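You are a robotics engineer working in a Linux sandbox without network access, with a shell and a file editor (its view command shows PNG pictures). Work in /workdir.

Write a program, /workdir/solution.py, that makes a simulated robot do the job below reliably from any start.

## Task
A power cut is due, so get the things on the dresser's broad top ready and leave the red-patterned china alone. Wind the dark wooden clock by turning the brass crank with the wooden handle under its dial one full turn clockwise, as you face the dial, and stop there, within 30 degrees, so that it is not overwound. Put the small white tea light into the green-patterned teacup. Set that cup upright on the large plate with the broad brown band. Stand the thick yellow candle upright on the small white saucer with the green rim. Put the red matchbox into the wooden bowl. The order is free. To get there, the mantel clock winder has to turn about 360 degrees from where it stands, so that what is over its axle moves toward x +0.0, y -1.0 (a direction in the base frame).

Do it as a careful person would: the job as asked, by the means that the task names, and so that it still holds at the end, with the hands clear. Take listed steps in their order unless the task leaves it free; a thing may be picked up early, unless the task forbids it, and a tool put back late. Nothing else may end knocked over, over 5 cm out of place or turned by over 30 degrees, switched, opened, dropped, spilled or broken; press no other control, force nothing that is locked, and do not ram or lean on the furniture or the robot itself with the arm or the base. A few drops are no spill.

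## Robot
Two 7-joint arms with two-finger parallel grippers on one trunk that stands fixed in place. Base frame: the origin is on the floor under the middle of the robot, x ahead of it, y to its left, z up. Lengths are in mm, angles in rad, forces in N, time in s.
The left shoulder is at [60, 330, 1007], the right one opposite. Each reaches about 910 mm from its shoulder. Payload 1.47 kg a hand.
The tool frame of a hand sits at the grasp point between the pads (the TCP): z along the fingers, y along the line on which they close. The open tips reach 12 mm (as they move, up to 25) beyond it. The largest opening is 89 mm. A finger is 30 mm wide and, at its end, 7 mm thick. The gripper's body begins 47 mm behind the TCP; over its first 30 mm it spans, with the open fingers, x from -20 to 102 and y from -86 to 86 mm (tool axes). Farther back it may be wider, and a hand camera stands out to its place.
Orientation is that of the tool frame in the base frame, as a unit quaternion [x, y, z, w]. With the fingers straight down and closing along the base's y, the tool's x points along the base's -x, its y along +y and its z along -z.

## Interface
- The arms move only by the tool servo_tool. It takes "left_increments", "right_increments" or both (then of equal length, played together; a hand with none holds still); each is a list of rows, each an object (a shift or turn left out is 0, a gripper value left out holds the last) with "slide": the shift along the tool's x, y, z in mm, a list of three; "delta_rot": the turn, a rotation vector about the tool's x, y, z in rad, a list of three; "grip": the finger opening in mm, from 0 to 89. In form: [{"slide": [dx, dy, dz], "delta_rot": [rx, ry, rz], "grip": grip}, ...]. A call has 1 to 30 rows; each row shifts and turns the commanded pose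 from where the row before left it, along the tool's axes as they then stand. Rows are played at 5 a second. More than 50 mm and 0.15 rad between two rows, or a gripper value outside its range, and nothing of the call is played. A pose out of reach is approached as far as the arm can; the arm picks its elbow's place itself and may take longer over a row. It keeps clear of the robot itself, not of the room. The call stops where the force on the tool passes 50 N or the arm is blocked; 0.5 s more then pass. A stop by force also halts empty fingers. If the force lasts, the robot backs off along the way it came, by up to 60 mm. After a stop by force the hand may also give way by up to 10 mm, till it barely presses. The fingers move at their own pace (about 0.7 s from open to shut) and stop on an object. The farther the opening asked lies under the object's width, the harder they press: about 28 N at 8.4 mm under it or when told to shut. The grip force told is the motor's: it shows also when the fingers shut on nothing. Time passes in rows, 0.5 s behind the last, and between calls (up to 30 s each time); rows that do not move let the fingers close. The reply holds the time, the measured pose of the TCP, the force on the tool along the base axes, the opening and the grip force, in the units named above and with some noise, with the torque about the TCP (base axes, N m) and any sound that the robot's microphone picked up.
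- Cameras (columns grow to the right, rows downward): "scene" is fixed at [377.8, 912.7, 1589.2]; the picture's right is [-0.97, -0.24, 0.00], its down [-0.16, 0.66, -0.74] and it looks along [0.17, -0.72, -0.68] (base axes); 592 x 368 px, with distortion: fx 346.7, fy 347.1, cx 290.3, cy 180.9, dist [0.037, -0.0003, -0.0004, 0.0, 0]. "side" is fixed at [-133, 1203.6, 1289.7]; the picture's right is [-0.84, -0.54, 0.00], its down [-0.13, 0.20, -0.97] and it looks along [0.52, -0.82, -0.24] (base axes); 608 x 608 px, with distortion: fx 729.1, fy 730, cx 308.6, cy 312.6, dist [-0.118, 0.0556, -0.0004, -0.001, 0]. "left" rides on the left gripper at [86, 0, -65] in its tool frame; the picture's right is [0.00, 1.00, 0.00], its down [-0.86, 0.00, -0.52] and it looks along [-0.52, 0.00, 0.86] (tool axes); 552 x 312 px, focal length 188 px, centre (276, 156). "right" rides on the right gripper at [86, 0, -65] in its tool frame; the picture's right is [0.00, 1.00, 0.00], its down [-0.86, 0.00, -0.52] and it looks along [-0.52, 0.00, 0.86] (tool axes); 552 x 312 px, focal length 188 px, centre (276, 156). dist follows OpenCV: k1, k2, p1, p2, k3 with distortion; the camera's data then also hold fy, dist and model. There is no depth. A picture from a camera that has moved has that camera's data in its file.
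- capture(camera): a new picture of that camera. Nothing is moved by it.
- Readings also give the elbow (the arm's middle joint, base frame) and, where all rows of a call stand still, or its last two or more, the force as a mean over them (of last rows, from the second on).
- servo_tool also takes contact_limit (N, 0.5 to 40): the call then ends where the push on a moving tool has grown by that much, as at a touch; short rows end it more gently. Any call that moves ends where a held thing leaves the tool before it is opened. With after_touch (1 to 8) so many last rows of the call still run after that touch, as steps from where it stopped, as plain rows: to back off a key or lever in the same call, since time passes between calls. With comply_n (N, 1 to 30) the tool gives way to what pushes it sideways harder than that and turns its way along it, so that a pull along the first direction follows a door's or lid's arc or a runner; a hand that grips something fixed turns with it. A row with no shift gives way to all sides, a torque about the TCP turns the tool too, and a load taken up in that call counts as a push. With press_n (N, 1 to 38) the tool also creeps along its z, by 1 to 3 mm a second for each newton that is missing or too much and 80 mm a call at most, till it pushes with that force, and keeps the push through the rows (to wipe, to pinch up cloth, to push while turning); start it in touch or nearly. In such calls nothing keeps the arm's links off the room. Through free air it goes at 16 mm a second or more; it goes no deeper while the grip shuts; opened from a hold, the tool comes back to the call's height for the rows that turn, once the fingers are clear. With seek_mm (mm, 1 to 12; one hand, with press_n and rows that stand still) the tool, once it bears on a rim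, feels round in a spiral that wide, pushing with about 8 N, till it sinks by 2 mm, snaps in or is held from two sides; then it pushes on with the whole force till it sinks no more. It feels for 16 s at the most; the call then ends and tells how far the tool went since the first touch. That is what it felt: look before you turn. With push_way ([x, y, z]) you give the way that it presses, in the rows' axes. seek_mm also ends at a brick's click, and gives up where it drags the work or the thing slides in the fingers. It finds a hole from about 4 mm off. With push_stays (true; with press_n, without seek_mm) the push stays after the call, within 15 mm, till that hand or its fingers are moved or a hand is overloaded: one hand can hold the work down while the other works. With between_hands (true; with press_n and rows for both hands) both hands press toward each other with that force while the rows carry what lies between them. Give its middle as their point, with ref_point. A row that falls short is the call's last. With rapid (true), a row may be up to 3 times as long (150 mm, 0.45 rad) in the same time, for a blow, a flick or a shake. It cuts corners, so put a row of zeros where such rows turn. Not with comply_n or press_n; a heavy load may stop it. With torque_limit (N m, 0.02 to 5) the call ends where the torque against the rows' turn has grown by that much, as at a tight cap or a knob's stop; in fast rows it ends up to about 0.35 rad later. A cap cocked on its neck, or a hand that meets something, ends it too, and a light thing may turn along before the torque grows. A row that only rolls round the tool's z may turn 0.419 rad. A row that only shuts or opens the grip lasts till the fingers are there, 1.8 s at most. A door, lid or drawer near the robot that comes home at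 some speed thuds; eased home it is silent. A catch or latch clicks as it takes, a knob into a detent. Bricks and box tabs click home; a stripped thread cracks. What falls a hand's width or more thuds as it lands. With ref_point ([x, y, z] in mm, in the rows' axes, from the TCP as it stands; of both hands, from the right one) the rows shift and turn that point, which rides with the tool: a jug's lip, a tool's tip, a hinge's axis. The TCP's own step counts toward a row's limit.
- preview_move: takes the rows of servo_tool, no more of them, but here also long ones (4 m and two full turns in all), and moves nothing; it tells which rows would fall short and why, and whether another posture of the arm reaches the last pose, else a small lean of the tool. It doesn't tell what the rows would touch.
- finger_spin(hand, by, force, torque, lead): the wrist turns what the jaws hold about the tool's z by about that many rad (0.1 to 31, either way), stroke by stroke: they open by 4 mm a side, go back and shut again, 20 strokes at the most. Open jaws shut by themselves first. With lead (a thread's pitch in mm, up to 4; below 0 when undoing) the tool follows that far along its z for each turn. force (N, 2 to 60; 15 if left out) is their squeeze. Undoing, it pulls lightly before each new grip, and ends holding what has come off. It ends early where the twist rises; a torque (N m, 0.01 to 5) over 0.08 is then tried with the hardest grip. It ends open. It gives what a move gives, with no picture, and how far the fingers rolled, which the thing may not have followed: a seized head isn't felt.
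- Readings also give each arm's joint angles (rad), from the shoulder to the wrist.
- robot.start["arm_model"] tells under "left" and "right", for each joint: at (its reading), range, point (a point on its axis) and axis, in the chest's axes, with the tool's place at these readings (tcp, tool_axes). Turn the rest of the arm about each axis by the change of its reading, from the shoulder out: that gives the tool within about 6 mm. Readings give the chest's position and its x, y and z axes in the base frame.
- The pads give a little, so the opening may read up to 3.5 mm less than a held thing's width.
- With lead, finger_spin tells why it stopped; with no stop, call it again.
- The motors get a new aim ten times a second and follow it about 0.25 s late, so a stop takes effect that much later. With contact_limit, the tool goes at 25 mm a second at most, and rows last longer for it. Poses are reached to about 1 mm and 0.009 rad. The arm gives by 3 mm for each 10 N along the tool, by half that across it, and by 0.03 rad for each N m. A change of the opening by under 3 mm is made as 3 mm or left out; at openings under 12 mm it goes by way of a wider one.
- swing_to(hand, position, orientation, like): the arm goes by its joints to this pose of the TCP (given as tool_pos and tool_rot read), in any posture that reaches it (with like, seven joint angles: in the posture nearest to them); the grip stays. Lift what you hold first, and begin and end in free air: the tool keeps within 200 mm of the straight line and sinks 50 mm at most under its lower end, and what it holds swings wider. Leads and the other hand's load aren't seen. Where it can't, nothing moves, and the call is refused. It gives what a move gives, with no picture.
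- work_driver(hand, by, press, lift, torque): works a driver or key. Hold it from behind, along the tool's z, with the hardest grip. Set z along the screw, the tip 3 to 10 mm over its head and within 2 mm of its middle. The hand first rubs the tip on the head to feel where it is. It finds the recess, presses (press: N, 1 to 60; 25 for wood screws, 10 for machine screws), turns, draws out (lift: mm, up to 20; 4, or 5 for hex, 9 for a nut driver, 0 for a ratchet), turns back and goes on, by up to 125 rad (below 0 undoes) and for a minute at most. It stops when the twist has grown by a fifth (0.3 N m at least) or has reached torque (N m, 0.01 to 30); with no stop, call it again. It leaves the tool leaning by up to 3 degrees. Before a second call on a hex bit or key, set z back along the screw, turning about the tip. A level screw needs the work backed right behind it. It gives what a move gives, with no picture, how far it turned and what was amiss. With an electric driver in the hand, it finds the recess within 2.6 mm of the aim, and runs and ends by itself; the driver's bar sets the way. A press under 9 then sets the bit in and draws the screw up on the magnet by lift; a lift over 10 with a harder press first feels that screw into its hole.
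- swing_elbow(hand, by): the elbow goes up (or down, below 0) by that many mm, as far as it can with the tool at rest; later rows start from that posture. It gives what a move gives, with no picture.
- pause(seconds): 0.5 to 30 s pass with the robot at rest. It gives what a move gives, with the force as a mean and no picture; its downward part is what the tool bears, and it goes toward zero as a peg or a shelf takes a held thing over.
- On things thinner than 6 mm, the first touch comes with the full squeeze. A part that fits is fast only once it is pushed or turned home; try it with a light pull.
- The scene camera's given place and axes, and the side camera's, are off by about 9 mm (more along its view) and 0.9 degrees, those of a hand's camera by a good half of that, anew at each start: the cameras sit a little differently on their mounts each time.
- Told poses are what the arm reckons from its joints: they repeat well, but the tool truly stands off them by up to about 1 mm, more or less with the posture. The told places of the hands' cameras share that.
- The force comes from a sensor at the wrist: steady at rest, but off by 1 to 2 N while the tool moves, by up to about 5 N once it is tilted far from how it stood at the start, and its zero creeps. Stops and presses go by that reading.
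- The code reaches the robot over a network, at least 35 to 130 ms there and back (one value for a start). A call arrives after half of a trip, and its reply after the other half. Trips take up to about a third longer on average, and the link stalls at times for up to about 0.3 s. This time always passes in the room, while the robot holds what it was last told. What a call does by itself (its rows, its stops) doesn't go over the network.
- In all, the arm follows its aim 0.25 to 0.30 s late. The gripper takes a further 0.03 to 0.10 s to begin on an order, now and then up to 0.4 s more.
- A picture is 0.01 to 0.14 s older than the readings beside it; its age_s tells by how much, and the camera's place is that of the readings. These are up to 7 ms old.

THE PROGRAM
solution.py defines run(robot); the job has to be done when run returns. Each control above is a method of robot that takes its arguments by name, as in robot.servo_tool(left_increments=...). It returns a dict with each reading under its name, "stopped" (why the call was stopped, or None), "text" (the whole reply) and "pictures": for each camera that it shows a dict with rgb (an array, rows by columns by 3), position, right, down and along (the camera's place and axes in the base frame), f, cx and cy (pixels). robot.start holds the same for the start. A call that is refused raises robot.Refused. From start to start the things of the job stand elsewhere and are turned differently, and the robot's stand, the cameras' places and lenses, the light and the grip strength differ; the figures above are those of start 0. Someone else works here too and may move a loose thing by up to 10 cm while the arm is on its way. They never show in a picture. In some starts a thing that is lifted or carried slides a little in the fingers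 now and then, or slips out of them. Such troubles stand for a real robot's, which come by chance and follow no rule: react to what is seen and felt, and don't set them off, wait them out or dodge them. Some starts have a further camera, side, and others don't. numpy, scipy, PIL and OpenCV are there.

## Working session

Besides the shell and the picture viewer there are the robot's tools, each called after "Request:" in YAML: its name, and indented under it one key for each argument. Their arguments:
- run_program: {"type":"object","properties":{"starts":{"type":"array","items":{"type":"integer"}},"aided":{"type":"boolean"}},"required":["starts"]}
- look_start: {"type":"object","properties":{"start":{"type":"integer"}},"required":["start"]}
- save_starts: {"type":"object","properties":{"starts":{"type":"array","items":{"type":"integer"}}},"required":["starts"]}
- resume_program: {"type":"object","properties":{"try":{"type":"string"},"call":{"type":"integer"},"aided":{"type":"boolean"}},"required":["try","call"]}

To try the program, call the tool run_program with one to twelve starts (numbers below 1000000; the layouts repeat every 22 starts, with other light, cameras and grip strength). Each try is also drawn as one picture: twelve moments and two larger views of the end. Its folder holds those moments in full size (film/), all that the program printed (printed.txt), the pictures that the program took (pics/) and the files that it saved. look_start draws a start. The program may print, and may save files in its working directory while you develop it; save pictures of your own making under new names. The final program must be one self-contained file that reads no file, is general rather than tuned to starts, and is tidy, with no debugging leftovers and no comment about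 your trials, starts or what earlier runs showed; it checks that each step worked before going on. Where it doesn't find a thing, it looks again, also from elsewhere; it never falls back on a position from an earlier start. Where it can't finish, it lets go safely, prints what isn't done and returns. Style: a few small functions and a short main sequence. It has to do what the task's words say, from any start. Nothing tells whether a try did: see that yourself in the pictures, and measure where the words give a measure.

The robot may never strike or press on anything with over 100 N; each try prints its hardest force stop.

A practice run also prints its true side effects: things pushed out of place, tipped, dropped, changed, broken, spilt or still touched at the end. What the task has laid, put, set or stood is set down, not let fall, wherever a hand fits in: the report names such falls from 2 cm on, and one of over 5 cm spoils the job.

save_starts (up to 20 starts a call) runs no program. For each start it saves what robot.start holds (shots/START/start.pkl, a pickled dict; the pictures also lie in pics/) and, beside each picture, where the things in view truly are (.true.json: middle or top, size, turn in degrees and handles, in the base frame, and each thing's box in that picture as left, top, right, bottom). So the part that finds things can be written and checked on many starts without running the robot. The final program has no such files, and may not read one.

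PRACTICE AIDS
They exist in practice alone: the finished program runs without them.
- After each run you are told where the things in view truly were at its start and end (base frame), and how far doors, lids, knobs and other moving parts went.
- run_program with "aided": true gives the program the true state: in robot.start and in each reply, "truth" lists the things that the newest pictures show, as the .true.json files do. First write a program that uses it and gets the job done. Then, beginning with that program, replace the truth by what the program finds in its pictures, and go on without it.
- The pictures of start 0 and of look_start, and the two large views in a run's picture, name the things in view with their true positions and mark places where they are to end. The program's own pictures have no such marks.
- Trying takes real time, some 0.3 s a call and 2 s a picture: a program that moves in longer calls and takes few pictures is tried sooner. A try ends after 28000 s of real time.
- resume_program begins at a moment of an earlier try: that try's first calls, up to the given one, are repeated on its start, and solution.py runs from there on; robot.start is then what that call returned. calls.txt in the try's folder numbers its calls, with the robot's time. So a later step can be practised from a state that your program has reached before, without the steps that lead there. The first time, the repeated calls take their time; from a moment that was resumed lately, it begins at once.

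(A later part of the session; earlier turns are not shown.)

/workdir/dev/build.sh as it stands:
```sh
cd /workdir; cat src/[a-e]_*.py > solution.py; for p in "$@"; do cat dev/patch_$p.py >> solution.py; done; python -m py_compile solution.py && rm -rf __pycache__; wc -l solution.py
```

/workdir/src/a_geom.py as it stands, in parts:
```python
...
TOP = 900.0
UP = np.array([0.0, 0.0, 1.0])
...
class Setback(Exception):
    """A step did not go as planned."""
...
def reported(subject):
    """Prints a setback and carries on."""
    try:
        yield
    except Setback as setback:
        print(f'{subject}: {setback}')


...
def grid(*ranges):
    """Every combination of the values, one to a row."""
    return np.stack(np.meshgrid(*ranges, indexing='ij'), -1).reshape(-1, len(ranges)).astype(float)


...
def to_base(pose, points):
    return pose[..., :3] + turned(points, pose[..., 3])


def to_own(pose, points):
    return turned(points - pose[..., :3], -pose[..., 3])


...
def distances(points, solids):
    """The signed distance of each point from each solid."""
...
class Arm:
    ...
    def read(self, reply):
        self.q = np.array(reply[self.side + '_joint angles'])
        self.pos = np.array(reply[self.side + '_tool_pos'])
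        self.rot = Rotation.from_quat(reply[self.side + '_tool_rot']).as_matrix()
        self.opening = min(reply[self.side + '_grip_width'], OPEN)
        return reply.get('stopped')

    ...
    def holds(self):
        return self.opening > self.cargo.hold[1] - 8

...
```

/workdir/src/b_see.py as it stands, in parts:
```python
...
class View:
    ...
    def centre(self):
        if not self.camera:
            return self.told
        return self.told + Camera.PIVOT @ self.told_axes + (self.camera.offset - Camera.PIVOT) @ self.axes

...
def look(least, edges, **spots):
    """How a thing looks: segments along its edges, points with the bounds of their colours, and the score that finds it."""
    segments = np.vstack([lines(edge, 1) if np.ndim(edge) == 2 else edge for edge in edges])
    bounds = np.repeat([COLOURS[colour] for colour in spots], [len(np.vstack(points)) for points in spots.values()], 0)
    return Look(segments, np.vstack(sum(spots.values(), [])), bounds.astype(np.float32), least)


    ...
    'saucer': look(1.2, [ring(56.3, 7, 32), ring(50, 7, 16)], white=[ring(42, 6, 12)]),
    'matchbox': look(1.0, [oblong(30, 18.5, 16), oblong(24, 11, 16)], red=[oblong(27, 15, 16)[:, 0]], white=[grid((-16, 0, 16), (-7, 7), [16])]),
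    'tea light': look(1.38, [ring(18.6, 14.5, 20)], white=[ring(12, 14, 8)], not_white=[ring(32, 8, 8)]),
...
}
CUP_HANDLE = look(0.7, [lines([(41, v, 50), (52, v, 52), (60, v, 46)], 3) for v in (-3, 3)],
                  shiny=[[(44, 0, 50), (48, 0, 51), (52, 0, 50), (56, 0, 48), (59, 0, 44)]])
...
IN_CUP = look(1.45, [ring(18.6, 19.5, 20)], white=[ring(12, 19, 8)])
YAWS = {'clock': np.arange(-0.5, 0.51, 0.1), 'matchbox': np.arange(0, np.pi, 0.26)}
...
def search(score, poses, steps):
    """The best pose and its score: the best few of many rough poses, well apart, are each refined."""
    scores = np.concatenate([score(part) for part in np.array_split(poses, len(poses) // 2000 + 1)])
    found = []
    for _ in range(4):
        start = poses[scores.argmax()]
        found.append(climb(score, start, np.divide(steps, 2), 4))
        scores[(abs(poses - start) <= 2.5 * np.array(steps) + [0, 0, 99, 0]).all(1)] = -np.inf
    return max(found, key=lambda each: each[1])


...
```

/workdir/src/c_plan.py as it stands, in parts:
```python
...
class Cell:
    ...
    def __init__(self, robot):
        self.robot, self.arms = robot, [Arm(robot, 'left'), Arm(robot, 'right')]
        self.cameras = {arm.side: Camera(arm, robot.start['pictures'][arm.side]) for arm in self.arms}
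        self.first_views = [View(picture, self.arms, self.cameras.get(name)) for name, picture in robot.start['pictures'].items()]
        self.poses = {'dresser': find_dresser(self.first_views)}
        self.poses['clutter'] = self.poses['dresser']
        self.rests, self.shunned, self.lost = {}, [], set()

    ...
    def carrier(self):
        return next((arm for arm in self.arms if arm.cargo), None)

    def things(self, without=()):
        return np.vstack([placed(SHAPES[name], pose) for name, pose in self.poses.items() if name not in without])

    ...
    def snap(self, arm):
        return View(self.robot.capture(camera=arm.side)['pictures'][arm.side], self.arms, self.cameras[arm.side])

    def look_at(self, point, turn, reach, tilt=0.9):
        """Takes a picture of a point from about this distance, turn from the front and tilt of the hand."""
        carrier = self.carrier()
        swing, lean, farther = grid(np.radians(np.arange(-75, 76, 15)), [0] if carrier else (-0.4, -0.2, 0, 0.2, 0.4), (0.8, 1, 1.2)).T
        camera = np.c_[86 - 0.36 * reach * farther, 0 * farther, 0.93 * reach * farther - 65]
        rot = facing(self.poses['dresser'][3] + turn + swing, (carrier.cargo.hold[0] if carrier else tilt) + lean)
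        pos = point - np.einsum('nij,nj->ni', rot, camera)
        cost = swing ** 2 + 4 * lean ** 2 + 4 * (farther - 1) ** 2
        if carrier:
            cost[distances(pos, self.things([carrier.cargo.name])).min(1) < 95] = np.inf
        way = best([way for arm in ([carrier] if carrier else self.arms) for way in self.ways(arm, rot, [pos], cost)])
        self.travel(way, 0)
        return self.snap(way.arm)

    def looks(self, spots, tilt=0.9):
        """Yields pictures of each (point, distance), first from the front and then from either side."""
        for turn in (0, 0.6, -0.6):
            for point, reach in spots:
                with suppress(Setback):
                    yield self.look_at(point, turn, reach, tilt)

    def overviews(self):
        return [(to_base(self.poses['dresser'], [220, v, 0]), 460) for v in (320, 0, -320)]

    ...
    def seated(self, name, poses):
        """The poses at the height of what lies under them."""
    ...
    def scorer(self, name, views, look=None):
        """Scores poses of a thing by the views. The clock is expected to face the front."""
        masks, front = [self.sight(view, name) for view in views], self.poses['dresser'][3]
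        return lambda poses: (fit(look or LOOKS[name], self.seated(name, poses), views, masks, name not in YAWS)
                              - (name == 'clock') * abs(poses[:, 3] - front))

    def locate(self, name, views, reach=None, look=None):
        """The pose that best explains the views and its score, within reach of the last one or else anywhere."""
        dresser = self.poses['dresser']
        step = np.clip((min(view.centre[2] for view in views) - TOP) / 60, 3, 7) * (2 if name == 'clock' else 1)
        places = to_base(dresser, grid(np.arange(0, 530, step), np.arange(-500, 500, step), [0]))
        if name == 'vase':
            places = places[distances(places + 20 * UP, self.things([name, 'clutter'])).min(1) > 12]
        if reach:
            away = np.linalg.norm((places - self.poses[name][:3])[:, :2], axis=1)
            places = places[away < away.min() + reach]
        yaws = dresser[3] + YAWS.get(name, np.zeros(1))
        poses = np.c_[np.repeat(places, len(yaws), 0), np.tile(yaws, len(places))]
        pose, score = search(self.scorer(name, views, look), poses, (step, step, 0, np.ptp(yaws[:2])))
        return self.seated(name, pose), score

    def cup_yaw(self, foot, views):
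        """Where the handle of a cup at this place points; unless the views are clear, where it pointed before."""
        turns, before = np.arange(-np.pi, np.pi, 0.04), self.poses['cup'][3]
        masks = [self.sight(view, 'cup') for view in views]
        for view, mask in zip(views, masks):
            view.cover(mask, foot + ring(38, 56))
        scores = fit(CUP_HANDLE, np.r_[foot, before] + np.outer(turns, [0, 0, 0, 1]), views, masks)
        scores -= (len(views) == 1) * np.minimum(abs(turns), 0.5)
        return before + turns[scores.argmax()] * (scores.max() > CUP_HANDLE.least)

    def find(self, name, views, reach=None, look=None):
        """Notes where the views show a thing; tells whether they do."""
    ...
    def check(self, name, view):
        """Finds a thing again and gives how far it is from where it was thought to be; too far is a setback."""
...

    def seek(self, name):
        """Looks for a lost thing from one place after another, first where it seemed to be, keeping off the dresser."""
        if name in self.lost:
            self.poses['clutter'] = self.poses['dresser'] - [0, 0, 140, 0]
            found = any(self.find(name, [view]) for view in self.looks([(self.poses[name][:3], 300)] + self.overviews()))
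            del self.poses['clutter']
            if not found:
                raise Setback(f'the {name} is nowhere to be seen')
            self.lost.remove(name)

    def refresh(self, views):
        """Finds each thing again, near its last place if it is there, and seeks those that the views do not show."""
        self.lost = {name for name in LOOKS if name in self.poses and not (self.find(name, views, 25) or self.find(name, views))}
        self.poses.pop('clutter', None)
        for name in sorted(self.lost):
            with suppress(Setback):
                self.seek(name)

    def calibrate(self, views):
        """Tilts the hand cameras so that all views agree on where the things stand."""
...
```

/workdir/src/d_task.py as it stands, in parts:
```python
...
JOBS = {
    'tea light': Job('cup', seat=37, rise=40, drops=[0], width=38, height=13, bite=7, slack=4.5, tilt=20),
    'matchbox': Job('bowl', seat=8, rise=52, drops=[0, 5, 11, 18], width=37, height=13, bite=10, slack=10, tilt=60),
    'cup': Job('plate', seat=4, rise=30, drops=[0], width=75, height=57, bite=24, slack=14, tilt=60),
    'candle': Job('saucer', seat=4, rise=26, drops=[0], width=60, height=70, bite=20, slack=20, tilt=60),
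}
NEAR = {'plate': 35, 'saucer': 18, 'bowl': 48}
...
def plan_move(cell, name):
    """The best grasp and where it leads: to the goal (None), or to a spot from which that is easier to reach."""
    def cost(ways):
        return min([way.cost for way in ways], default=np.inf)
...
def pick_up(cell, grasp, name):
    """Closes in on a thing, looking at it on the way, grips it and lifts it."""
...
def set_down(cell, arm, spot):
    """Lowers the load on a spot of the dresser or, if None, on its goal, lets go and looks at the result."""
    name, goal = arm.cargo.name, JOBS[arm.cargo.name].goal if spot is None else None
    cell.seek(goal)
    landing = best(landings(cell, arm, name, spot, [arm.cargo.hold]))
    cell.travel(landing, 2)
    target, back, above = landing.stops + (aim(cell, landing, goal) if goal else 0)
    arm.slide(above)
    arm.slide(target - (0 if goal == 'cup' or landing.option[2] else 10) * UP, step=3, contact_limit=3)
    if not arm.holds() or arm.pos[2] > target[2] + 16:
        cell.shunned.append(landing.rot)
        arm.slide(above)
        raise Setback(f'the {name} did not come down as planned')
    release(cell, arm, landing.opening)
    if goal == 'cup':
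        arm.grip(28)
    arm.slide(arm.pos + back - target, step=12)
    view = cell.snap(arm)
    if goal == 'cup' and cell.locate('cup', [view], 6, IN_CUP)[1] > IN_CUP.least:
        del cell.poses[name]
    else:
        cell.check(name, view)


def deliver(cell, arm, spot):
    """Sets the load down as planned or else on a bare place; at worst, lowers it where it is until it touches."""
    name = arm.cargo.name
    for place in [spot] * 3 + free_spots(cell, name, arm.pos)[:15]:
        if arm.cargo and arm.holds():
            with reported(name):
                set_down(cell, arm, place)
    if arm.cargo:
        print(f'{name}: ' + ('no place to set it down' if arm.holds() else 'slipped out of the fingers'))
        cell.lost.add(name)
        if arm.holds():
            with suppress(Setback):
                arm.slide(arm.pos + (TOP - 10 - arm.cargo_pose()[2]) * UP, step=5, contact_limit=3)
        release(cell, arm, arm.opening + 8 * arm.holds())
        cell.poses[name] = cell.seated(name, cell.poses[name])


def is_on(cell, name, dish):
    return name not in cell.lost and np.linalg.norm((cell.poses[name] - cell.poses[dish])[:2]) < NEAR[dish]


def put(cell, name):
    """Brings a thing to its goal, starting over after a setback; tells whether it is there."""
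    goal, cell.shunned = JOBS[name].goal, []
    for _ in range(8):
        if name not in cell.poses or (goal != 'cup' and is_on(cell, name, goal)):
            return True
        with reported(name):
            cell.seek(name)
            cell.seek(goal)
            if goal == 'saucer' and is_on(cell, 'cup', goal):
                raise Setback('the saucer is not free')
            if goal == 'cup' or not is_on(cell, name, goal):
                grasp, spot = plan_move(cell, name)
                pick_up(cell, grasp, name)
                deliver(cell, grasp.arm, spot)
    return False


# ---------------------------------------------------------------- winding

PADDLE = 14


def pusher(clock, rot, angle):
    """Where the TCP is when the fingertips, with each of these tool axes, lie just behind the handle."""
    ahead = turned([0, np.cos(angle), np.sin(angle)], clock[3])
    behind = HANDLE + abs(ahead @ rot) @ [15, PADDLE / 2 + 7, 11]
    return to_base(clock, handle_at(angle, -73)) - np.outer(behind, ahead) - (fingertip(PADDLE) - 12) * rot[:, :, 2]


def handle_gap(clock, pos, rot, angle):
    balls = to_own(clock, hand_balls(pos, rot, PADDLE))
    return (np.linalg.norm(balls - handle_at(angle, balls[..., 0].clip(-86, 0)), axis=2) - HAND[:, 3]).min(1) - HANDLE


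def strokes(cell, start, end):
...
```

View /tmp/b.png

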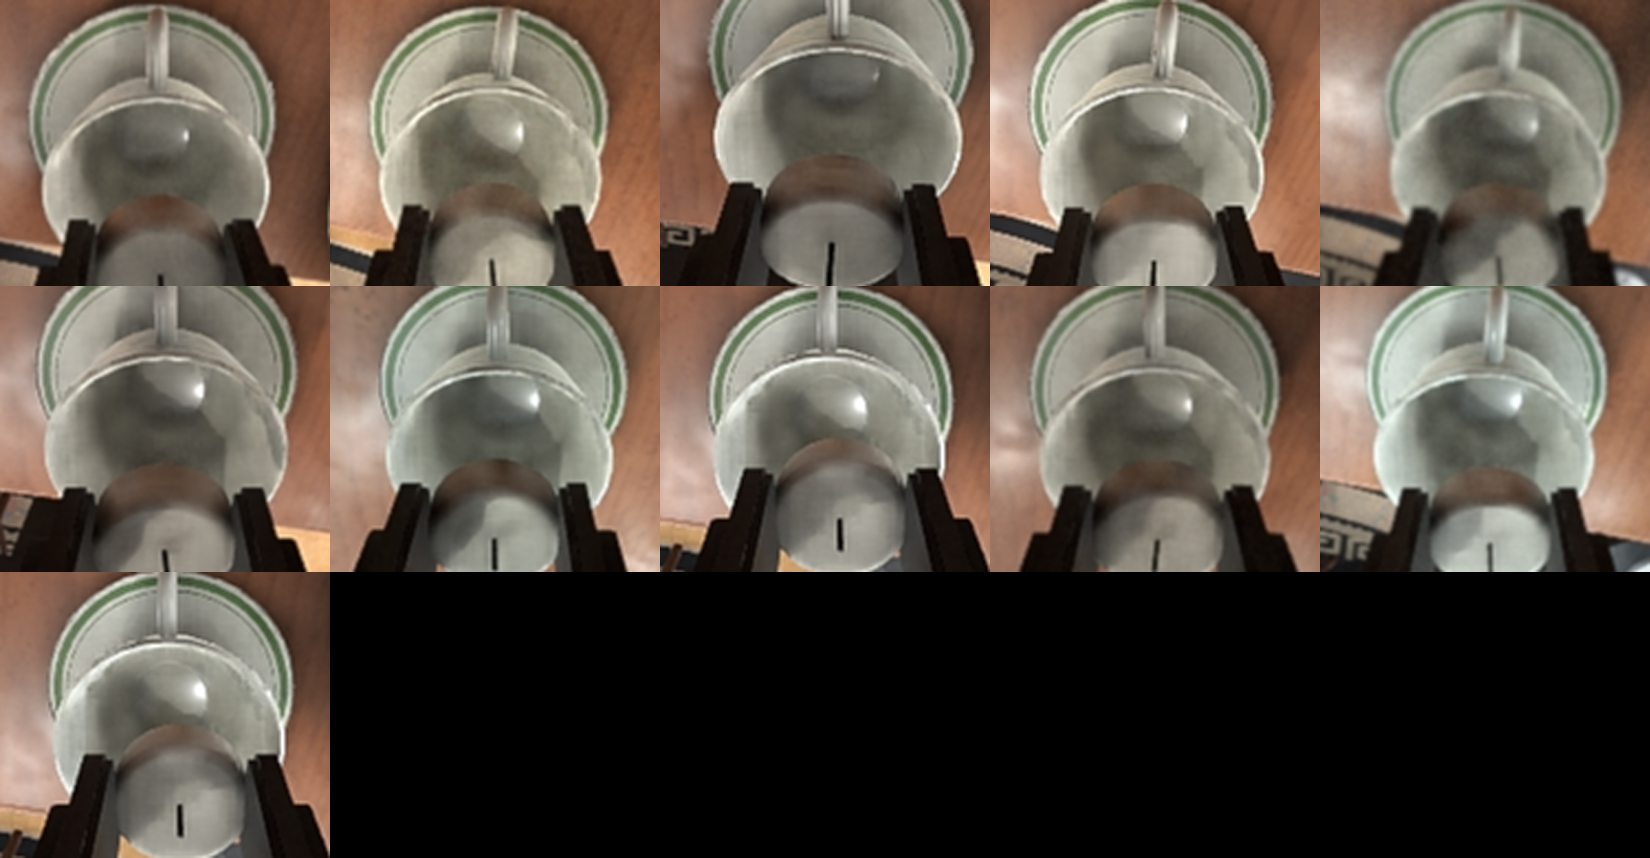

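```bash
cd /workdir; python - <<'E'
s=open('src/c_plan.py').read()
old=s[s.index("    def locate("):s.index("    def cup_yaw")]
new='''    def locate(self, name, views, reach=None, look=None):
        """The pose that best explains the views and its score: anywhere, or within reach of the last one and rather close to it."""
        dresser, score = self.poses['dresser'], self.scorer(name, views, look)
        step = np.clip((min(view.centre[2] for view in views) - TOP) / 60, 3, 7) * (2 if name == 'clock' else 1)
        places = to_base(dresser, grid(np.arange(0, 530, step), np.arange(-500, 500, step), [0]))

        def away(points):
            return np.linalg.norm(points[:, :2] - self.poses[name][:2], axis=1) if reach else np.zeros(len(points))
        if name == 'vase':
            places = places[distances(places + 20 * UP, self.things([name, 'clutter'])).min(1) > 12]
        places, yaws = places[away(places) <= away(places).min() + (reach or 0)], dresser[3] + YAWS.get(name, np.zeros(1))
        poses = np.c_[np.repeat(places, len(yaws), 0), np.tile(yaws, len(places))]
        pose = search(lambda tries: score(tries) - (away(tries) / 80 - 0.05).clip(0, 0.15), poses, (step, step, 0, np.ptp(yaws[:2])))
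        return self.seated(name, pose), score(pose[None])[0]

'''
s=s.replace(old,new)
old=s[s.index("    def seek("):s.index("    def refresh")]
new='''    def seek(self, name):
        """Looks for a lost thing from three places at a time, first where it seemed to be, keeping off the dresser."""
        if name in self.lost:
            self.poses['clutter'] = self.poses['dresser'] - [0, 0, 140, 0]
            rounds = [self.looks([(self.poses[name][:3], 300)])] + [self.looks(self.overviews())] * 3
            found = any(views and self.find(name, views) for views in (list(islice(each, 3)) for each in rounds))
            del self.poses['clutter']
            if not found:
                raise Setback(f'the {name} is nowhere to be seen')
            self.lost.remove(name)

    def look_into_cup(self, view):
        """Stops tracking the tea light if the view shows it in the cup; tells whether it does."""
        if self.locate('cup', [view], 6, IN_CUP)[1] > IN_CUP.least:
            del self.poses['tea light']
            self.lost.discard('tea light')
        return 'tea light' not in self.poses

'''
s=s.replace(old,new)
s=s.replace("""            cost[distances(pos, self.things([carrier.cargo.name])).min(1) < 95] = np.inf
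""","""            cramped = distances(pos, self.things([carrier.cargo.name])).min(1) < 95
            cost[cramped | (to_own(self.poses['dresser'], pos)[:, 0] < 40)] = np.inf
""")
s=s.replace("self.rests, self.shunned, self.lost = {}, [], set()","self.rests, self.shunned, self.lost, self.fallen = {}, [], set(), set()")
open('src/c_plan.py','w').write(s)

s=open('src/b_see.py').read()
s=s.replace('''    """The best pose and its score: the best few''','''    """The best pose: the best few''').replace("return max(found, key=lambda each: each[1])\n","return max(found, key=lambda each: each[1])[0]\n")
s=s.replace("CUP_HANDLE = look(0.7,","CUP_HANDLE = look(0.9,")
open('src/b_see.py','w').write(s)

s=open('src/d_task.py').read()
s=s.replace("seat=8, rise=52","seat=8, rise=48")
s=s.replace("""    view = cell.snap(arm)
    if goal == 'cup' and cell.locate('cup', [view], 6, IN_CUP)[1] > IN_CUP.least:
        del cell.poses[name]
    else:
        cell.check(name, view)
""","""    cell.fallen.discard(name)
    view = cell.snap(arm)
    if not (goal == 'cup' and cell.look_into_cup(view) or cell.find(name, [view], 120)):
        cell.lost.add(name)
""")
s=s.replace("""        cell.lost.add(name)
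        if arm.holds():""","""        cell.lost.add(name)
        cell.fallen.add(name)
        if arm.holds():""")
old=s[s.index("def is_on"):s.index("# ---------------------------------------------------------------- winding")]
new='''def is_on(cell, name, dish):
    return name not in cell.lost and np.linalg.norm((cell.poses[name] - cell.poses[dish])[:2]) < NEAR[dish]


def is_done(cell, name):
    return name not in cell.poses if name == 'tea light' else is_on(cell, name, JOBS[name].goal)


def attempt(cell, name):
    """Finds a thing and its goal if they are lost, and moves it. One that has fallen is set down anew, even on its goal."""
    goal = JOBS[name].goal
    cell.seek(goal)
    if goal == 'cup' and name in cell.lost:
        with suppress(Setback):
            if cell.look_into_cup(cell.look_at(cell.poses[goal][:3], 0, 210, 0.4)):
                return
    cell.seek(name)
    if goal == 'saucer' and is_on(cell, 'cup', goal):
        raise Setback('the saucer is not free')
    if name in cell.fallen or not is_done(cell, name):
        grasp, spot = plan_move(cell, name)
        pick_up(cell, grasp, name)
        deliver(cell, grasp.arm, spot)


def put(cell, name):
    """Brings a thing to its goal, starting over after a setback; tells whether it is there."""
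    cell.shunned, searches = [], 0
    for _ in range(9):
        if name not in cell.poses or (is_done(cell, name) and name not in cell.fallen) or searches > 1:
            break
        was_lost = set(cell.lost)
        with reported(name):
            attempt(cell, name)
        searches += bool(was_lost & cell.lost & {name, JOBS[name].goal})
    return is_done(cell, name)


'''
s=s.replace(old,new)
open('src/d_task.py','w').write(s)
E
grep -n "search(" src/*.py dev/s*.py | cut -c1-140
```

```text
src/b_see.py:198:def search(score, poses, steps):
src/c_plan.py:212:        pose = search(lambda tries: score(tries) - (away(tries) / 80 - 0.05).clip(0, 0.15), poses, (step, step, 0, np.ptp(
```

```bash
cd /workdir; python - <<'E'
s=open('src/d_task.py').read()
s=s.replace("""    if goal == 'saucer' and is_on(cell, 'cup', goal):
        raise Setback('the saucer is not free')
""","""    if distances(cell.poses[goal][:3] + (job.seat + 20) * UP, cell.things([name, goal])).min() < 20:
        raise Setback(f'the {goal} is not free')
""").replace("""    goal = JOBS[name].goal
    cell.seek(goal)
    if goal == 'cup' and""","""    job, goal = JOBS[name], JOBS[name].goal
    cell.seek(goal)
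    if goal == 'cup' and""")
s=s.replace("""def is_on(cell, name, dish):
    return name not in cell.lost and np.linalg.norm((cell.poses[name] - cell.poses[dish])[:2]) < NEAR[dish]


def is_done(cell, name):
    return name not in cell.poses if name == 'tea light' else is_on(cell, name, JOBS[name].goal)
""","""def is_done(cell, name):
    goal = JOBS[name].goal
    if goal == 'cup':
        return name not in cell.poses
    return name not in cell.lost and np.linalg.norm((cell.poses[name] - cell.poses[goal])[:2]) < NEAR[goal]
""")
open('src/d_task.py','w').write(s)
s=open('src/b_see.py').read()
s=s.replace("'matchbox': look(1.0,","'matchbox': look(1.15,")
open('src/b_see.py','w').write(s)
E
sh dev/build.sh log
```

```text
1146 solution.py
```

Request:
run_program:
  starts: [28,33,34,35,37,38,39,40]
  aided: true

```text
start 28: the program ran to its end; ended at 216 s after 128 calls; force stops 0; side effects: none; picture: runs/013_start28/film.png
truly, at the start (base frame, mm): mantel clock winder middle [584.0, 790.0, 951.0], turned to 0.0 degrees (shut 0.0, open 360.0); tea light middle [691.0, 597.0, 907.0], turned -115.0 degrees; teacup middle [686.0, 397.0, 932.0], turned 10.0 degrees; brown-rimmed plate middle [750.0, 230.0, 908.0], turned 0.0 degrees; candle middle [774.0, -19.0, 945.0], turned 1.0 degrees; saucer middle [675.0, 395.0, 905.0], turned 8.0 degrees; matchbox middle [896.0, 163.0, 908.0], turned -103.0 degrees; wooden dish middle [882.0, 536.0, 923.0], turned 15.0 degrees
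truly, at the end (base frame, mm): mantel clock winder middle [584.0, 786.0, 952.0], turned to 348.7 degrees (shut 0.0, open 360.0); tea light middle [750.0, 228.0, 918.0], turned -174.0 degrees; teacup middle [761.0, 227.0, 932.0], turned -5.0 degrees; brown-rimmed plate middle [750.0, 230.0, 908.0], turned 0.0 degrees; candle middle [674.0, 392.0, 949.0], turned 51.0 degrees; saucer middle [675.0, 395.0, 905.0], turned 8.0 degrees; matchbox middle [881.0, 535.0, 916.0], turned -80.0 degrees; wooden dish middle [882.0, 536.0, 923.0], turned 15.0 degrees
truly, parts that move: mantel clock winder turns from 0 (shut) to 360 (open) degrees: 0 at the start, 0 to 348.7 on the way, 348.7 at the end; dresser left drawer slides from 0 (shut) to 336 (open) mm: 0 at the start, 0 to 0 on the way, 0 at the end; dresser right drawer slides from 0 (shut) to 336 (open) mm: 0 at the start, 0 to 0 on the way, 0 at the end
   plan 18 tea light left 10 38.0 2.1 
   plan 38 matchbox left 45 60 2.7 
   plan 56 cup left 15 75.0 0.3 
   plan 71 candle left 40 60.0 0.8 
   crank -1 0
   crank 204 204
   crank 348 349
All done.
calls 128 real 277 cpu 37

start 33: the program ran to its end; ended at 316 s after 185 calls; force stops 0; side effects: none; picture: runs/013_start33/film.png
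truly, at the start (base frame, mm): mantel clock winder middle [484.0, 505.0, 951.0], turned to 0.0 degrees (shut 0.0, open 360.0); tea light middle [552.0, 247.0, 907.0], turned 68.0 degrees; teacup middle [586.0, 112.0, 932.0], turned 10.0 degrees; brown-rimmed plate middle [848.0, -69.0, 908.0], turned -119.0 degrees; candle middle [694.0, -326.0, 945.0], turned -168.0 degrees; saucer middle [575.0, 110.0, 905.0], turned 8.0 degrees; matchbox middle [650.0, -237.0, 908.0], turned 176.0 degrees; wooden dish middle [879.0, 299.0, 923.0], turned 79.0 degrees
truly, at the end (base frame, mm): mantel clock winder middle [484.0, 504.0, 951.0], turned to 357.3 degrees (shut 0.0, open 360.0); tea light middle [850.0, -68.0, 918.0], turned 91.0 degrees; teacup middle [861.0, -69.0, 932.0], turned -9.0 degrees; brown-rimmed plate middle [848.0, -69.0, 908.0], turned -119.0 degrees; candle middle [577.0, 112.0, 949.0], turned -127.0 degrees; saucer middle [575.0, 110.0, 905.0], turned 8.0 degrees; matchbox middle [880.0, 300.0, 916.0], turned -170.0 degrees; wooden dish middle [879.0, 299.0, 923.0], turned 79.0 degrees
truly, parts that move: mantel clock winder turns from 0 (shut) to 360 (open) degrees: 0 at the start, 0 to 357.3 on the way, 357.3 at the end; dresser left drawer slides from 0 (shut) to 336 (open) mm: 0 at the start, 0 to 0 on the way, 0 at the end; dresser right drawer slides from 0 (shut) to 336 (open) mm: 0 at the start, 0 to 0 on the way, 0 at the end
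   find 19 vase 4 25 False err [5.0, 231.0, 0.0] score 1.03
   plan 19 tea light left 0 38.0 1.1 
   plan 39 matchbox left 45 37 2.9 
   plan 59 cup right 60 75.0 2.0 
   swing off [-0.01 -0.   -0.01 -0.   -0.11  0.01  0.1 ]
   plan 96 candle right 50 60.0 1.1 
   crank 0 0
   crank 93 79
   crank 279 282
   crank 357 357
   handle off 182 -16
All done.
calls 185 real 385 cpu 38

start 34: the program ran to its end; ended at 377 s after 216 calls; force stops 0; side effects: none; picture: runs/013_start34/film.png
truly, at the start (base frame, mm): mantel clock winder middle [484.0, 297.0, 951.0], turned to 0.0 degrees (shut 0.0, open 360.0); tea light middle [529.0, 99.0, 907.0], turned 66.0 degrees; teacup middle [586.0, -96.0, 932.0], turned 10.0 degrees; brown-rimmed plate middle [650.0, -263.0, 908.0], turned 0.0 degrees; candle middle [564.0, -429.0, 945.0], turned -129.0 degrees; saucer middle [575.0, -98.0, 905.0], turned 8.0 degrees; matchbox middle [821.0, -349.0, 908.0], turned -122.0 degrees; wooden dish middle [868.0, 87.0, 923.0], turned -2.0 degrees; mantel clock middle [580.0, 297.0, 1022.0], turned -90.0 degrees; pencil middle [702.0, 217.0, 993.0], turned 180.0 degrees; pencil middle [715.0, 204.0, 993.0], turned -90.0 degrees; pencil middle [715.0, 230.0, 993.0], turned 90.0 degrees; pencil middle [728.0, 217.0, 993.0], turned 0.0 degrees; pencil vase middle [715.0, 217.0, 963.0], turned 0.0 degrees
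truly, at the end (base frame, mm): mantel clock winder middle [484.0, 295.0, 951.0], turned to 356.1 degrees (shut 0.0, open 360.0); tea light middle [652.0, -264.0, 918.0], turned -14.0 degrees; teacup middle [664.0, -266.0, 932.0], turned -11.0 degrees; brown-rimmed plate middle [650.0, -263.0, 908.0], turned 0.0 degrees; candle middle [575.0, -98.0, 949.0], turned -79.0 degrees; saucer middle [575.0, -98.0, 905.0], turned 8.0 degrees; matchbox middle [867.0, 89.0, 916.0], turned 20.0 degrees; wooden dish middle [868.0, 87.0, 923.0], turned -2.0 degrees
truly, parts that move: mantel clock winder turns from 0 (shut) to 360 (open) degrees: 0 at the start, 0 to 356.1 on the way, 356.1 at the end; dresser right drawer slides from 0 (shut) to 336 (open) mm: 0 at the start, 0 to 0 on the way, 0 at the end; dresser left drawer slides from 0 (shut) to 336 (open) mm: 0 at the start, 0 to 0 on the way, 0 at the end
   plan 20 tea light right 0 38.0 1.5 
tea light: the tea light is not where it was
   plan 31 tea light right 0 38.0 0.9 
tea light: the tea light is not where it was
   plan 36 tea light right 0 38.0 0.9 
   plan 52 matchbox right 35 60 1.9 relay
   plan 68 matchbox left 50 37 3.9 
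   plan 96 cup right 5 75.0 0.4 
   plan 130 candle right 0 60.0 0.1 
candle: the saucer is not where it was
   crank -2 0
   crank 109 113
   crank 299 298
   crank 354 356
All done.
calls 216 real 439 cpu 46

start 35: the program ran to its end; ended at 234 s after 138 calls; force stops 0; side effects: none; picture: runs/013_start35/film.png
truly, at the start (base frame, mm): mantel clock winder middle [772.0, 88.0, 951.0], turned to 0.0 degrees (shut 0.0, open 360.0); tea light middle [665.0, -74.0, 907.0], turned -82.0 degrees; teacup middle [566.0, -262.0, 932.0], turned -35.0 degrees; brown-rimmed plate middle [477.0, -439.0, 908.0], turned -45.0 degrees; candle middle [236.0, -515.0, 945.0], turned -51.0 degrees; saucer middle [557.0, -256.0, 905.0], turned -37.0 degrees; matchbox middle [574.0, -547.0, 908.0], turned 59.0 degrees; wooden dish middle [794.0, -353.0, 923.0], turned -179.0 degrees
truly, at the end (base frame, mm): mantel clock winder middle [771.0, 88.0, 951.0], turned to 358.2 degrees (shut 0.0, open 360.0); tea light middle [479.0, -440.0, 918.0], turned -179.0 degrees; teacup middle [490.0, -446.0, 932.0], turned -30.0 degrees; brown-rimmed plate middle [477.0, -439.0, 908.0], turned -45.0 degrees; candle middle [557.0, -257.0, 949.0], turned 8.0 degrees; saucer middle [557.0, -256.0, 905.0], turned -37.0 degrees; matchbox middle [794.0, -353.0, 916.0], turned 70.0 degrees; wooden dish middle [794.0, -353.0, 923.0], turned -179.0 degrees; teacup middle [557.0, -729.0, 1202.0], turned -165.0 degrees; saucer middle [568.0, -726.0, 1176.0], turned -116.0 degrees
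truly, parts that move: mantel clock winder turns from 0 (shut) to 360 (open) degrees: 0 at the start, 0 to 358.2 on the way, 358.2 at the end; dresser left drawer slides from 0 (shut) to 336 (open) mm: 0 at the start, 0 to 0 on the way, 0 at the end; dresser right drawer slides from 0 (shut) to 336 (open) mm: 0 at the start, 0 to 0 on the way, 0 at the end
   find 16 vase 4 25 True err [27.0, 4.0, 0.0] score 1.53
   plan 16 tea light right 5 38.0 1.8 
   plan 40 matchbox right 30 60 1.7 
   plan 58 cup right 0 75.0 0.2 
   plan 74 candle right 0 60.0 0.3 
   crank 1 0
   swing off [ 0.07 -0.01 -0.09  0.02 -0.11  0.01  0.12]
   crank 197 198
   swing off [ 0.01 -0.   -0.02  0.   -0.08  0.    0.08]
   crank 358 358
   find 134 vase 3 25 True err [24.0, 2.0, 0.0] score 1.58
All done.
calls 138 real 279 cpu 36

start 37: the program ran to its end; ended at 312 s after 172 calls; force stops 0; side effects: none; picture: runs/013_start37/film.png
truly, at the start (base frame, mm): mantel clock winder middle [449.0, 430.0, 951.0], turned to 0.0 degrees (shut 0.0, open 360.0); tea light middle [525.0, 217.0, 907.0], turned 89.0 degrees; teacup middle [551.0, 37.0, 932.0], turned 10.0 degrees; brown-rimmed plate middle [615.0, -130.0, 908.0], turned 0.0 degrees; candle middle [554.0, -321.0, 945.0], turned -132.0 degrees; saucer middle [540.0, 35.0, 905.0], turned 8.0 degrees; matchbox middle [840.0, -230.0, 908.0], turned 59.0 degrees; wooden dish middle [753.0, 188.0, 923.0], turned -65.0 degrees
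truly, at the end (base frame, mm): mantel clock winder middle [449.0, 429.0, 951.0], turned to 356.0 degrees (shut 0.0, open 360.0); tea light middle [617.0, -130.0, 918.0], turned 160.0 degrees; teacup middle [630.0, -129.0, 932.0], turned 2.0 degrees; brown-rimmed plate middle [615.0, -130.0, 908.0], turned 0.0 degrees; candle middle [540.0, 34.0, 949.0], turned -92.0 degrees; saucer middle [540.0, 35.0, 905.0], turned 8.0 degrees; matchbox middle [753.0, 188.0, 916.0], turned 130.0 degrees; wooden dish middle [753.0, 188.0, 923.0], turned -65.0 degrees; mantel clock middle [545.0, 430.0, 1022.0], turned -90.0 degrees
truly, parts that move: mantel clock winder turns from 0 (shut) to 360 (open) degrees: 0 at the start, 0 to 356 on the way, 356 at the end; dresser left drawer slides from 0 (shut) to 336 (open) mm: 0 at the start, 0 to 0 on the way, 0 at the end; dresser right drawer slides from 0 (shut) to 336 (open) mm: 0 at the start, 0 to 0 on the way, 0 at the end
   plan 19 tea light left 0 38.0 1.3 
   plan 40 matchbox right 45 60 3.1 
   plan 70 cup right 0 75.0 0.2 
   plan 87 candle right 5 60.0 0.1 
   crank 2 0
   swing off [ 0.29  0.13 -0.53 -0.06 -0.44 -0.05  0.66]
   stop 121 servo_tool 10 stopped in row 20 (right hand): the force on the tool changed by as much as was asked; the commanded pose now 
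clock: the fingers were stopped
   crank 117 121
   crank 305 303
   crank 357 356
   handle off 168 -172
All done.
calls 172 real 355 cpu 39

start 38: the program ran to its end; ended at 361 s after 201 calls; force stops 0; side effects: none; picture: runs/013_start38/film.png
truly, at the start (base frame, mm): mantel clock winder middle [524.0, 530.0, 951.0], turned to 0.0 degrees (shut 0.0, open 360.0); tea light middle [510.0, 370.0, 907.0], turned 160.0 degrees; teacup middle [626.0, 137.0, 932.0], turned 10.0 degrees; brown-rimmed plate middle [690.0, -30.0, 908.0], turned 0.0 degrees; candle middle [515.0, -169.0, 945.0], turned -174.0 degrees; saucer middle [615.0, 135.0, 905.0], turned 8.0 degrees; matchbox middle [686.0, -209.0, 908.0], turned -33.0 degrees; wooden dish middle [929.0, 168.0, 923.0], turned -68.0 degrees; mantel clock middle [620.0, 530.0, 1022.0], turned -90.0 degrees
truly, at the end (base frame, mm): mantel clock winder middle [524.0, 528.0, 951.0], turned to 355.3 degrees (shut 0.0, open 360.0); tea light middle [691.0, -31.0, 918.0], turned 102.0 degrees; teacup middle [702.0, -35.0, 932.0], turned -21.0 degrees; brown-rimmed plate middle [690.0, -30.0, 908.0], turned 0.0 degrees; candle middle [616.0, 136.0, 949.0], turned -134.0 degrees; saucer middle [615.0, 135.0, 905.0], turned 8.0 degrees; matchbox middle [932.0, 166.0, 916.0], turned -9.0 degrees; wooden dish middle [929.0, 168.0, 923.0], turned -68.0 degrees
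truly, parts that move: mantel clock winder turns from 0 (shut) to 360 (open) degrees: 0 at the start, 0 to 355.3 on the way, 355.3 at the end; dresser left glass door turns from 0 (shut) to 100 (open) degrees: 0 at the start, 0 to 0 on the way, 0 at the end; dresser right glass door turns from 0 (shut) to 100 (open) degrees: 0 at the start, 0 to 0 on the way, 0 at the end; dresser left drawer slides from 0 (shut) to 336 (open) mm: 0 at the start, 0 to 0 on the way, 0 at the end; dresser right drawer slides from 0 (shut) to 336 (open) mm: 0 at the start, 0 to 0 on the way, 0 at the end
   swing off [-1.46  0.36  0.45 -0.64 -2.11 -2.56  2.35]
   swing off [ 0.01 -0.    0.01  0.03  0.14  0.   -0.15]
   find 21 matchbox 4 25 True err [1.0, 0.0, 0.0] score 1.17
   plan 21 tea light left 0 38.0 1.2 
   find 26 tea light 1 120 False err [1.0, -1.0, 0.0] score 1.35
tea light: the tea light is not in sight
   plan 45 tea light left 0 38.0 1.1 
   find 48 tea light 1 120 False err [1.0, -1.0, 0.0] score 1.35
tea light: the tea light is not in sight
   plan 66 tea light left 0 38.0 1.1 
   find 69 tea light 1 120 False err [1.0, -1.0, 0.0] score 1.35
tea light: the tea light is not in sight
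   plan 70 matchbox left 55 37 5.8 
   plan 93 cup left 20 75.0 0.4 
   plan 111 candle left 10 60.0 0.2 
   crank 0 0
   crank 77 79
   crank 277 277
   crank 355 355
   handle off 178 117
   plan 178 tea light left 15 38.0 2.6 
   handle off 191 117
All done.
calls 201 real 437 cpu 45

start 39: the program ran to its end; ended at 700 s after 439 calls; force stops 0; side effects: none; picture: runs/013_start39/film.png
truly, at the start (base frame, mm): mantel clock winder middle [643.0, -106.0, 951.0], turned to 0.0 degrees (shut 0.0, open 360.0); tea light middle [575.0, -312.0, 907.0], turned -109.0 degrees; teacup middle [438.0, -456.0, 932.0], turned -35.0 degrees; brown-rimmed plate middle [365.0, -619.0, 908.0], turned -45.0 degrees; candle middle [192.0, -537.0, 945.0], turned -43.0 degrees; saucer middle [429.0, -450.0, 905.0], turned -37.0 degrees; matchbox middle [448.0, -757.0, 908.0], turned 154.0 degrees; wooden dish middle [713.0, -471.0, 923.0], turned -47.0 degrees; teacup middle [656.0, -630.0, 1202.0], turned -165.0 degrees; saucer middle [667.0, -627.0, 1176.0], turned -73.0 degrees; teacup middle [553.0, -733.0, 1202.0], turned -162.0 degrees; saucer middle [564.0, -730.0, 1176.0], turned -125.0 degrees; teacup middle [759.0, -528.0, 1202.0], turned -161.0 degrees; saucer middle [769.0, -525.0, 1176.0], turned -72.0 degrees; drinking glass middle [524.0, -672.0, 1520.0], turned -121.0 degrees; pencil middle [741.0, -335.0, 993.0], turned -135.0 degrees
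truly, at the end (base frame, mm): mantel clock winder middle [643.0, -106.0, 951.0], turned to 358.2 degrees (shut 0.0, open 360.0); tea light middle [369.0, -621.0, 918.0], turned -61.0 degrees; teacup middle [370.0, -631.0, 932.0], turned -81.0 degrees; brown-rimmed plate middle [369.0, -622.0, 908.0], turned -48.0 degrees; candle middle [455.0, -476.0, 949.0], turned 97.0 degrees; saucer middle [456.0, -476.0, 905.0], turned -66.0 degrees; matchbox middle [713.0, -470.0, 916.0], turned 150.0 degrees; wooden dish middle [713.0, -471.0, 923.0], turned -47.0 degrees; teacup middle [451.0, -835.0, 1202.0], turned -165.0 degrees; saucer middle [462.0, -832.0, 1176.0], turned -116.0 degrees; teacup middle [553.0, -733.0, 1202.0], turned -162.0 degrees; saucer middle [564.0, -730.0, 1176.0], turned -125.0 degrees; drinking glass middle [463.0, -732.0, 1520.0], turned -108.0 degrees
truly, parts that move: mantel clock winder turns from 0 (shut) to 360 (open) degrees: 0 at the start, 0 to 358.2 on the way, 358.2 at the end; dresser right drawer slides from 0 (shut) to 336 (open) mm: 0 at the start, 0 to 0 on the way, 0 at the end; dresser left drawer slides from 0 (shut) to 336 (open) mm: 0 at the start, 0 to 0 on the way, 0 at the end; dresser right glass door turns from 0 (shut) to 100 (open) degrees: 0 at the start, 0 to 0 on the way, 0 at the end
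 tea light right 0 38.0 1.4 
   plan 42 matchbox right 35 37 2.1 
matchbox: the bowl is not where it was
   plan 66 cup right 0 75.0 0.2 
   find 78 plate 1 120 False err [-1.0, -1.0, 0.0] score 0.95
cup: the plate is not in sight
   find 90 plate 1 120 False err [-1.0, -1.0, 0.0] score 0.9
cup: the plate is not in sight
   find 102 plate 1 120 False err [-1.0, -1.0, 0.0] score 0.93
cup: the plate is not in sight
cup: out of reach
   plan 123 cup right 0 75.0 0.3 
   find 138 plate 1 120 False err [-1.0, -1.0, 0.0] score 0.93
cup: the plate is not in sight
   find 150 plate 1 120 False err [-0.0, -1.0, 0.0] score 0.89
cup: the plate is not in sight
   find 162 plate 1 120 False err [-1.0, -1.0, 0.0] score 0.88
cup: the plate is not in sight
cup: the cup did not come down as planned
cup: the cup did not come down as planned
cup: the cup did not come down as planned
cup: the cup did not come down as planned
cup: the cup did not come down as planned
cup: the cup did not come down as planned
cup: the cup did not come down as planned
cup: out of reach
cup: the cup did not come down as planned
cup: out of reach
cup: the cup did not come down as planned
cup: the cup did not come down as planned
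cup: out of reach
cup: out of reach
cup: out of reach
cup: no place to set it down
   swing off [-0.93  0.44  0.29 -0.48 -2.52 -2.45  2.49]
   plan 241 cup right 20 75.0 0.7 
   plan 261 candle right 0 60.0 0.4 
candle: the saucer is not where it was
candle: the candle did not come down as planned
candle: the candle did not come down as planned
candle: the candle did not come down as planned
candle: the candle did not come down as planned
candle: the candle did not come down as planned
candle: out of reach
candle: the candle did not come down as planned
candle: out of reach
candle: the candle did not come down as planned
candle: the candle did not come down as planned
candle: the candle did not come down as planned
candle: the candle did not come down as planned
candle: the candle did not come down as planned
candle: the candle did not come down as planned
candle: the candle did not come down as planned
candle: the candle did not come down as planned
candle: out of reach
candle: no place to set it down
   plan 360 candle right 20 60.0 0.4 
candle: the saucer is not where it was
   crank 0 0
   swing off [ 0.05 -0.01 -0.07 -0.   -0.11  0.    0.11]
   crank 200 198
   swing off [-0.07 -0.01  0.05  0.   -0.15  0.    0.13]
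   crank 357 358
All done.
calls 439 real 1085 cpu 93

start 40: the program ran to its end; ended at 274 s after 160 calls; force stops 0; side effects: none; picture: runs/013_start40/film.png
truly, at the start (base frame, mm): mantel clock winder middle [690.0, 7.0, 951.0], turned to 0.0 degrees (shut 0.0, open 360.0); tea light middle [564.0, -264.0, 907.0], turned 70.0 degrees; teacup middle [485.0, -344.0, 932.0], turned -35.0 degrees; brown-rimmed plate middle [488.0, -622.0, 908.0], turned 128.0 degrees; candle middle [211.0, -638.0, 945.0], turned -56.0 degrees; saucer middle [476.0, -337.0, 905.0], turned -37.0 degrees; matchbox middle [403.0, -760.0, 908.0], turned -59.0 degrees; wooden dish middle [841.0, -459.0, 923.0], turned 92.0 degrees; teacup middle [589.0, -698.0, 1202.0], turned -162.0 degrees; saucer middle [600.0, -694.0, 1176.0], turned -125.0 degrees; teacup middle [691.0, -595.0, 1202.0], turned -165.0 degrees; saucer middle [702.0, -592.0, 1176.0], turned -73.0 degrees; teacup middle [486.0, -800.0, 1202.0], turned -165.0 degrees; drinking glass middle [559.0, -636.0, 1520.0], turned -121.0 degrees; saucer middle [497.0, -797.0, 1176.0], turned -116.0 degrees
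truly, at the end (base frame, mm): mantel clock winder middle [693.0, 10.0, 952.0], turned to 369.8 degrees (shut 0.0, open 360.0); tea light middle [489.0, -623.0, 918.0], turned 18.0 degrees; teacup middle [498.0, -629.0, 932.0], turned -30.0 degrees; brown-rimmed plate middle [488.0, -622.0, 908.0], turned 128.0 degrees; candle middle [475.0, -338.0, 949.0], turned -17.0 degrees; saucer middle [476.0, -337.0, 905.0], turned -37.0 degrees; matchbox middle [844.0, -463.0, 916.0], turned -42.0 degrees; wooden dish middle [841.0, -459.0, 923.0], turned 92.0 degrees; teacup middle [486.0, -800.0, 1202.0], turned -165.0 degrees; saucer middle [497.0, -797.0, 1176.0], turned -116.0 degrees; drinking glass middle [439.0, -756.0, 1520.0], turned -111.0 degrees
truly, parts that move: mantel clock winder turns from 0 (shut) to 360 (open) degrees: 0 at the start, 0 to 369.8 on the way, 369.8 at the end; dresser right drawer slides from 0 (shut) to 336 (open) mm: 0 at the start, 0 to 0 on the way, 0 at the end; dresser left drawer slides from 0 (shut) to 336 (open) mm: 0 at the start, 0 to 0 on the way, 0 at the end
   plan 15 tea light right 0 38.0 1.1 
   plan 38 matchbox right 50 37 4.6 
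   plan 62 cup right 40 75.0 1.3 
   plan 81 candle right 0 60.0 0.1 
candle: the candle is not where it was
   plan 88 candle right 5 60.0 0.2 
candle: the saucer is not where it was
   crank -1 0
   crank 112 116
   swing off [ 0.03  0.   -0.05  0.   -0.13  0.    0.12]
   crank 301 304
   crank 370 370
   swing off [-0.   -0.   -0.02  0.   -0.1  -0.    0.09]
   handle off 156 76
All done.
calls 160 real 319 cpu 40
```

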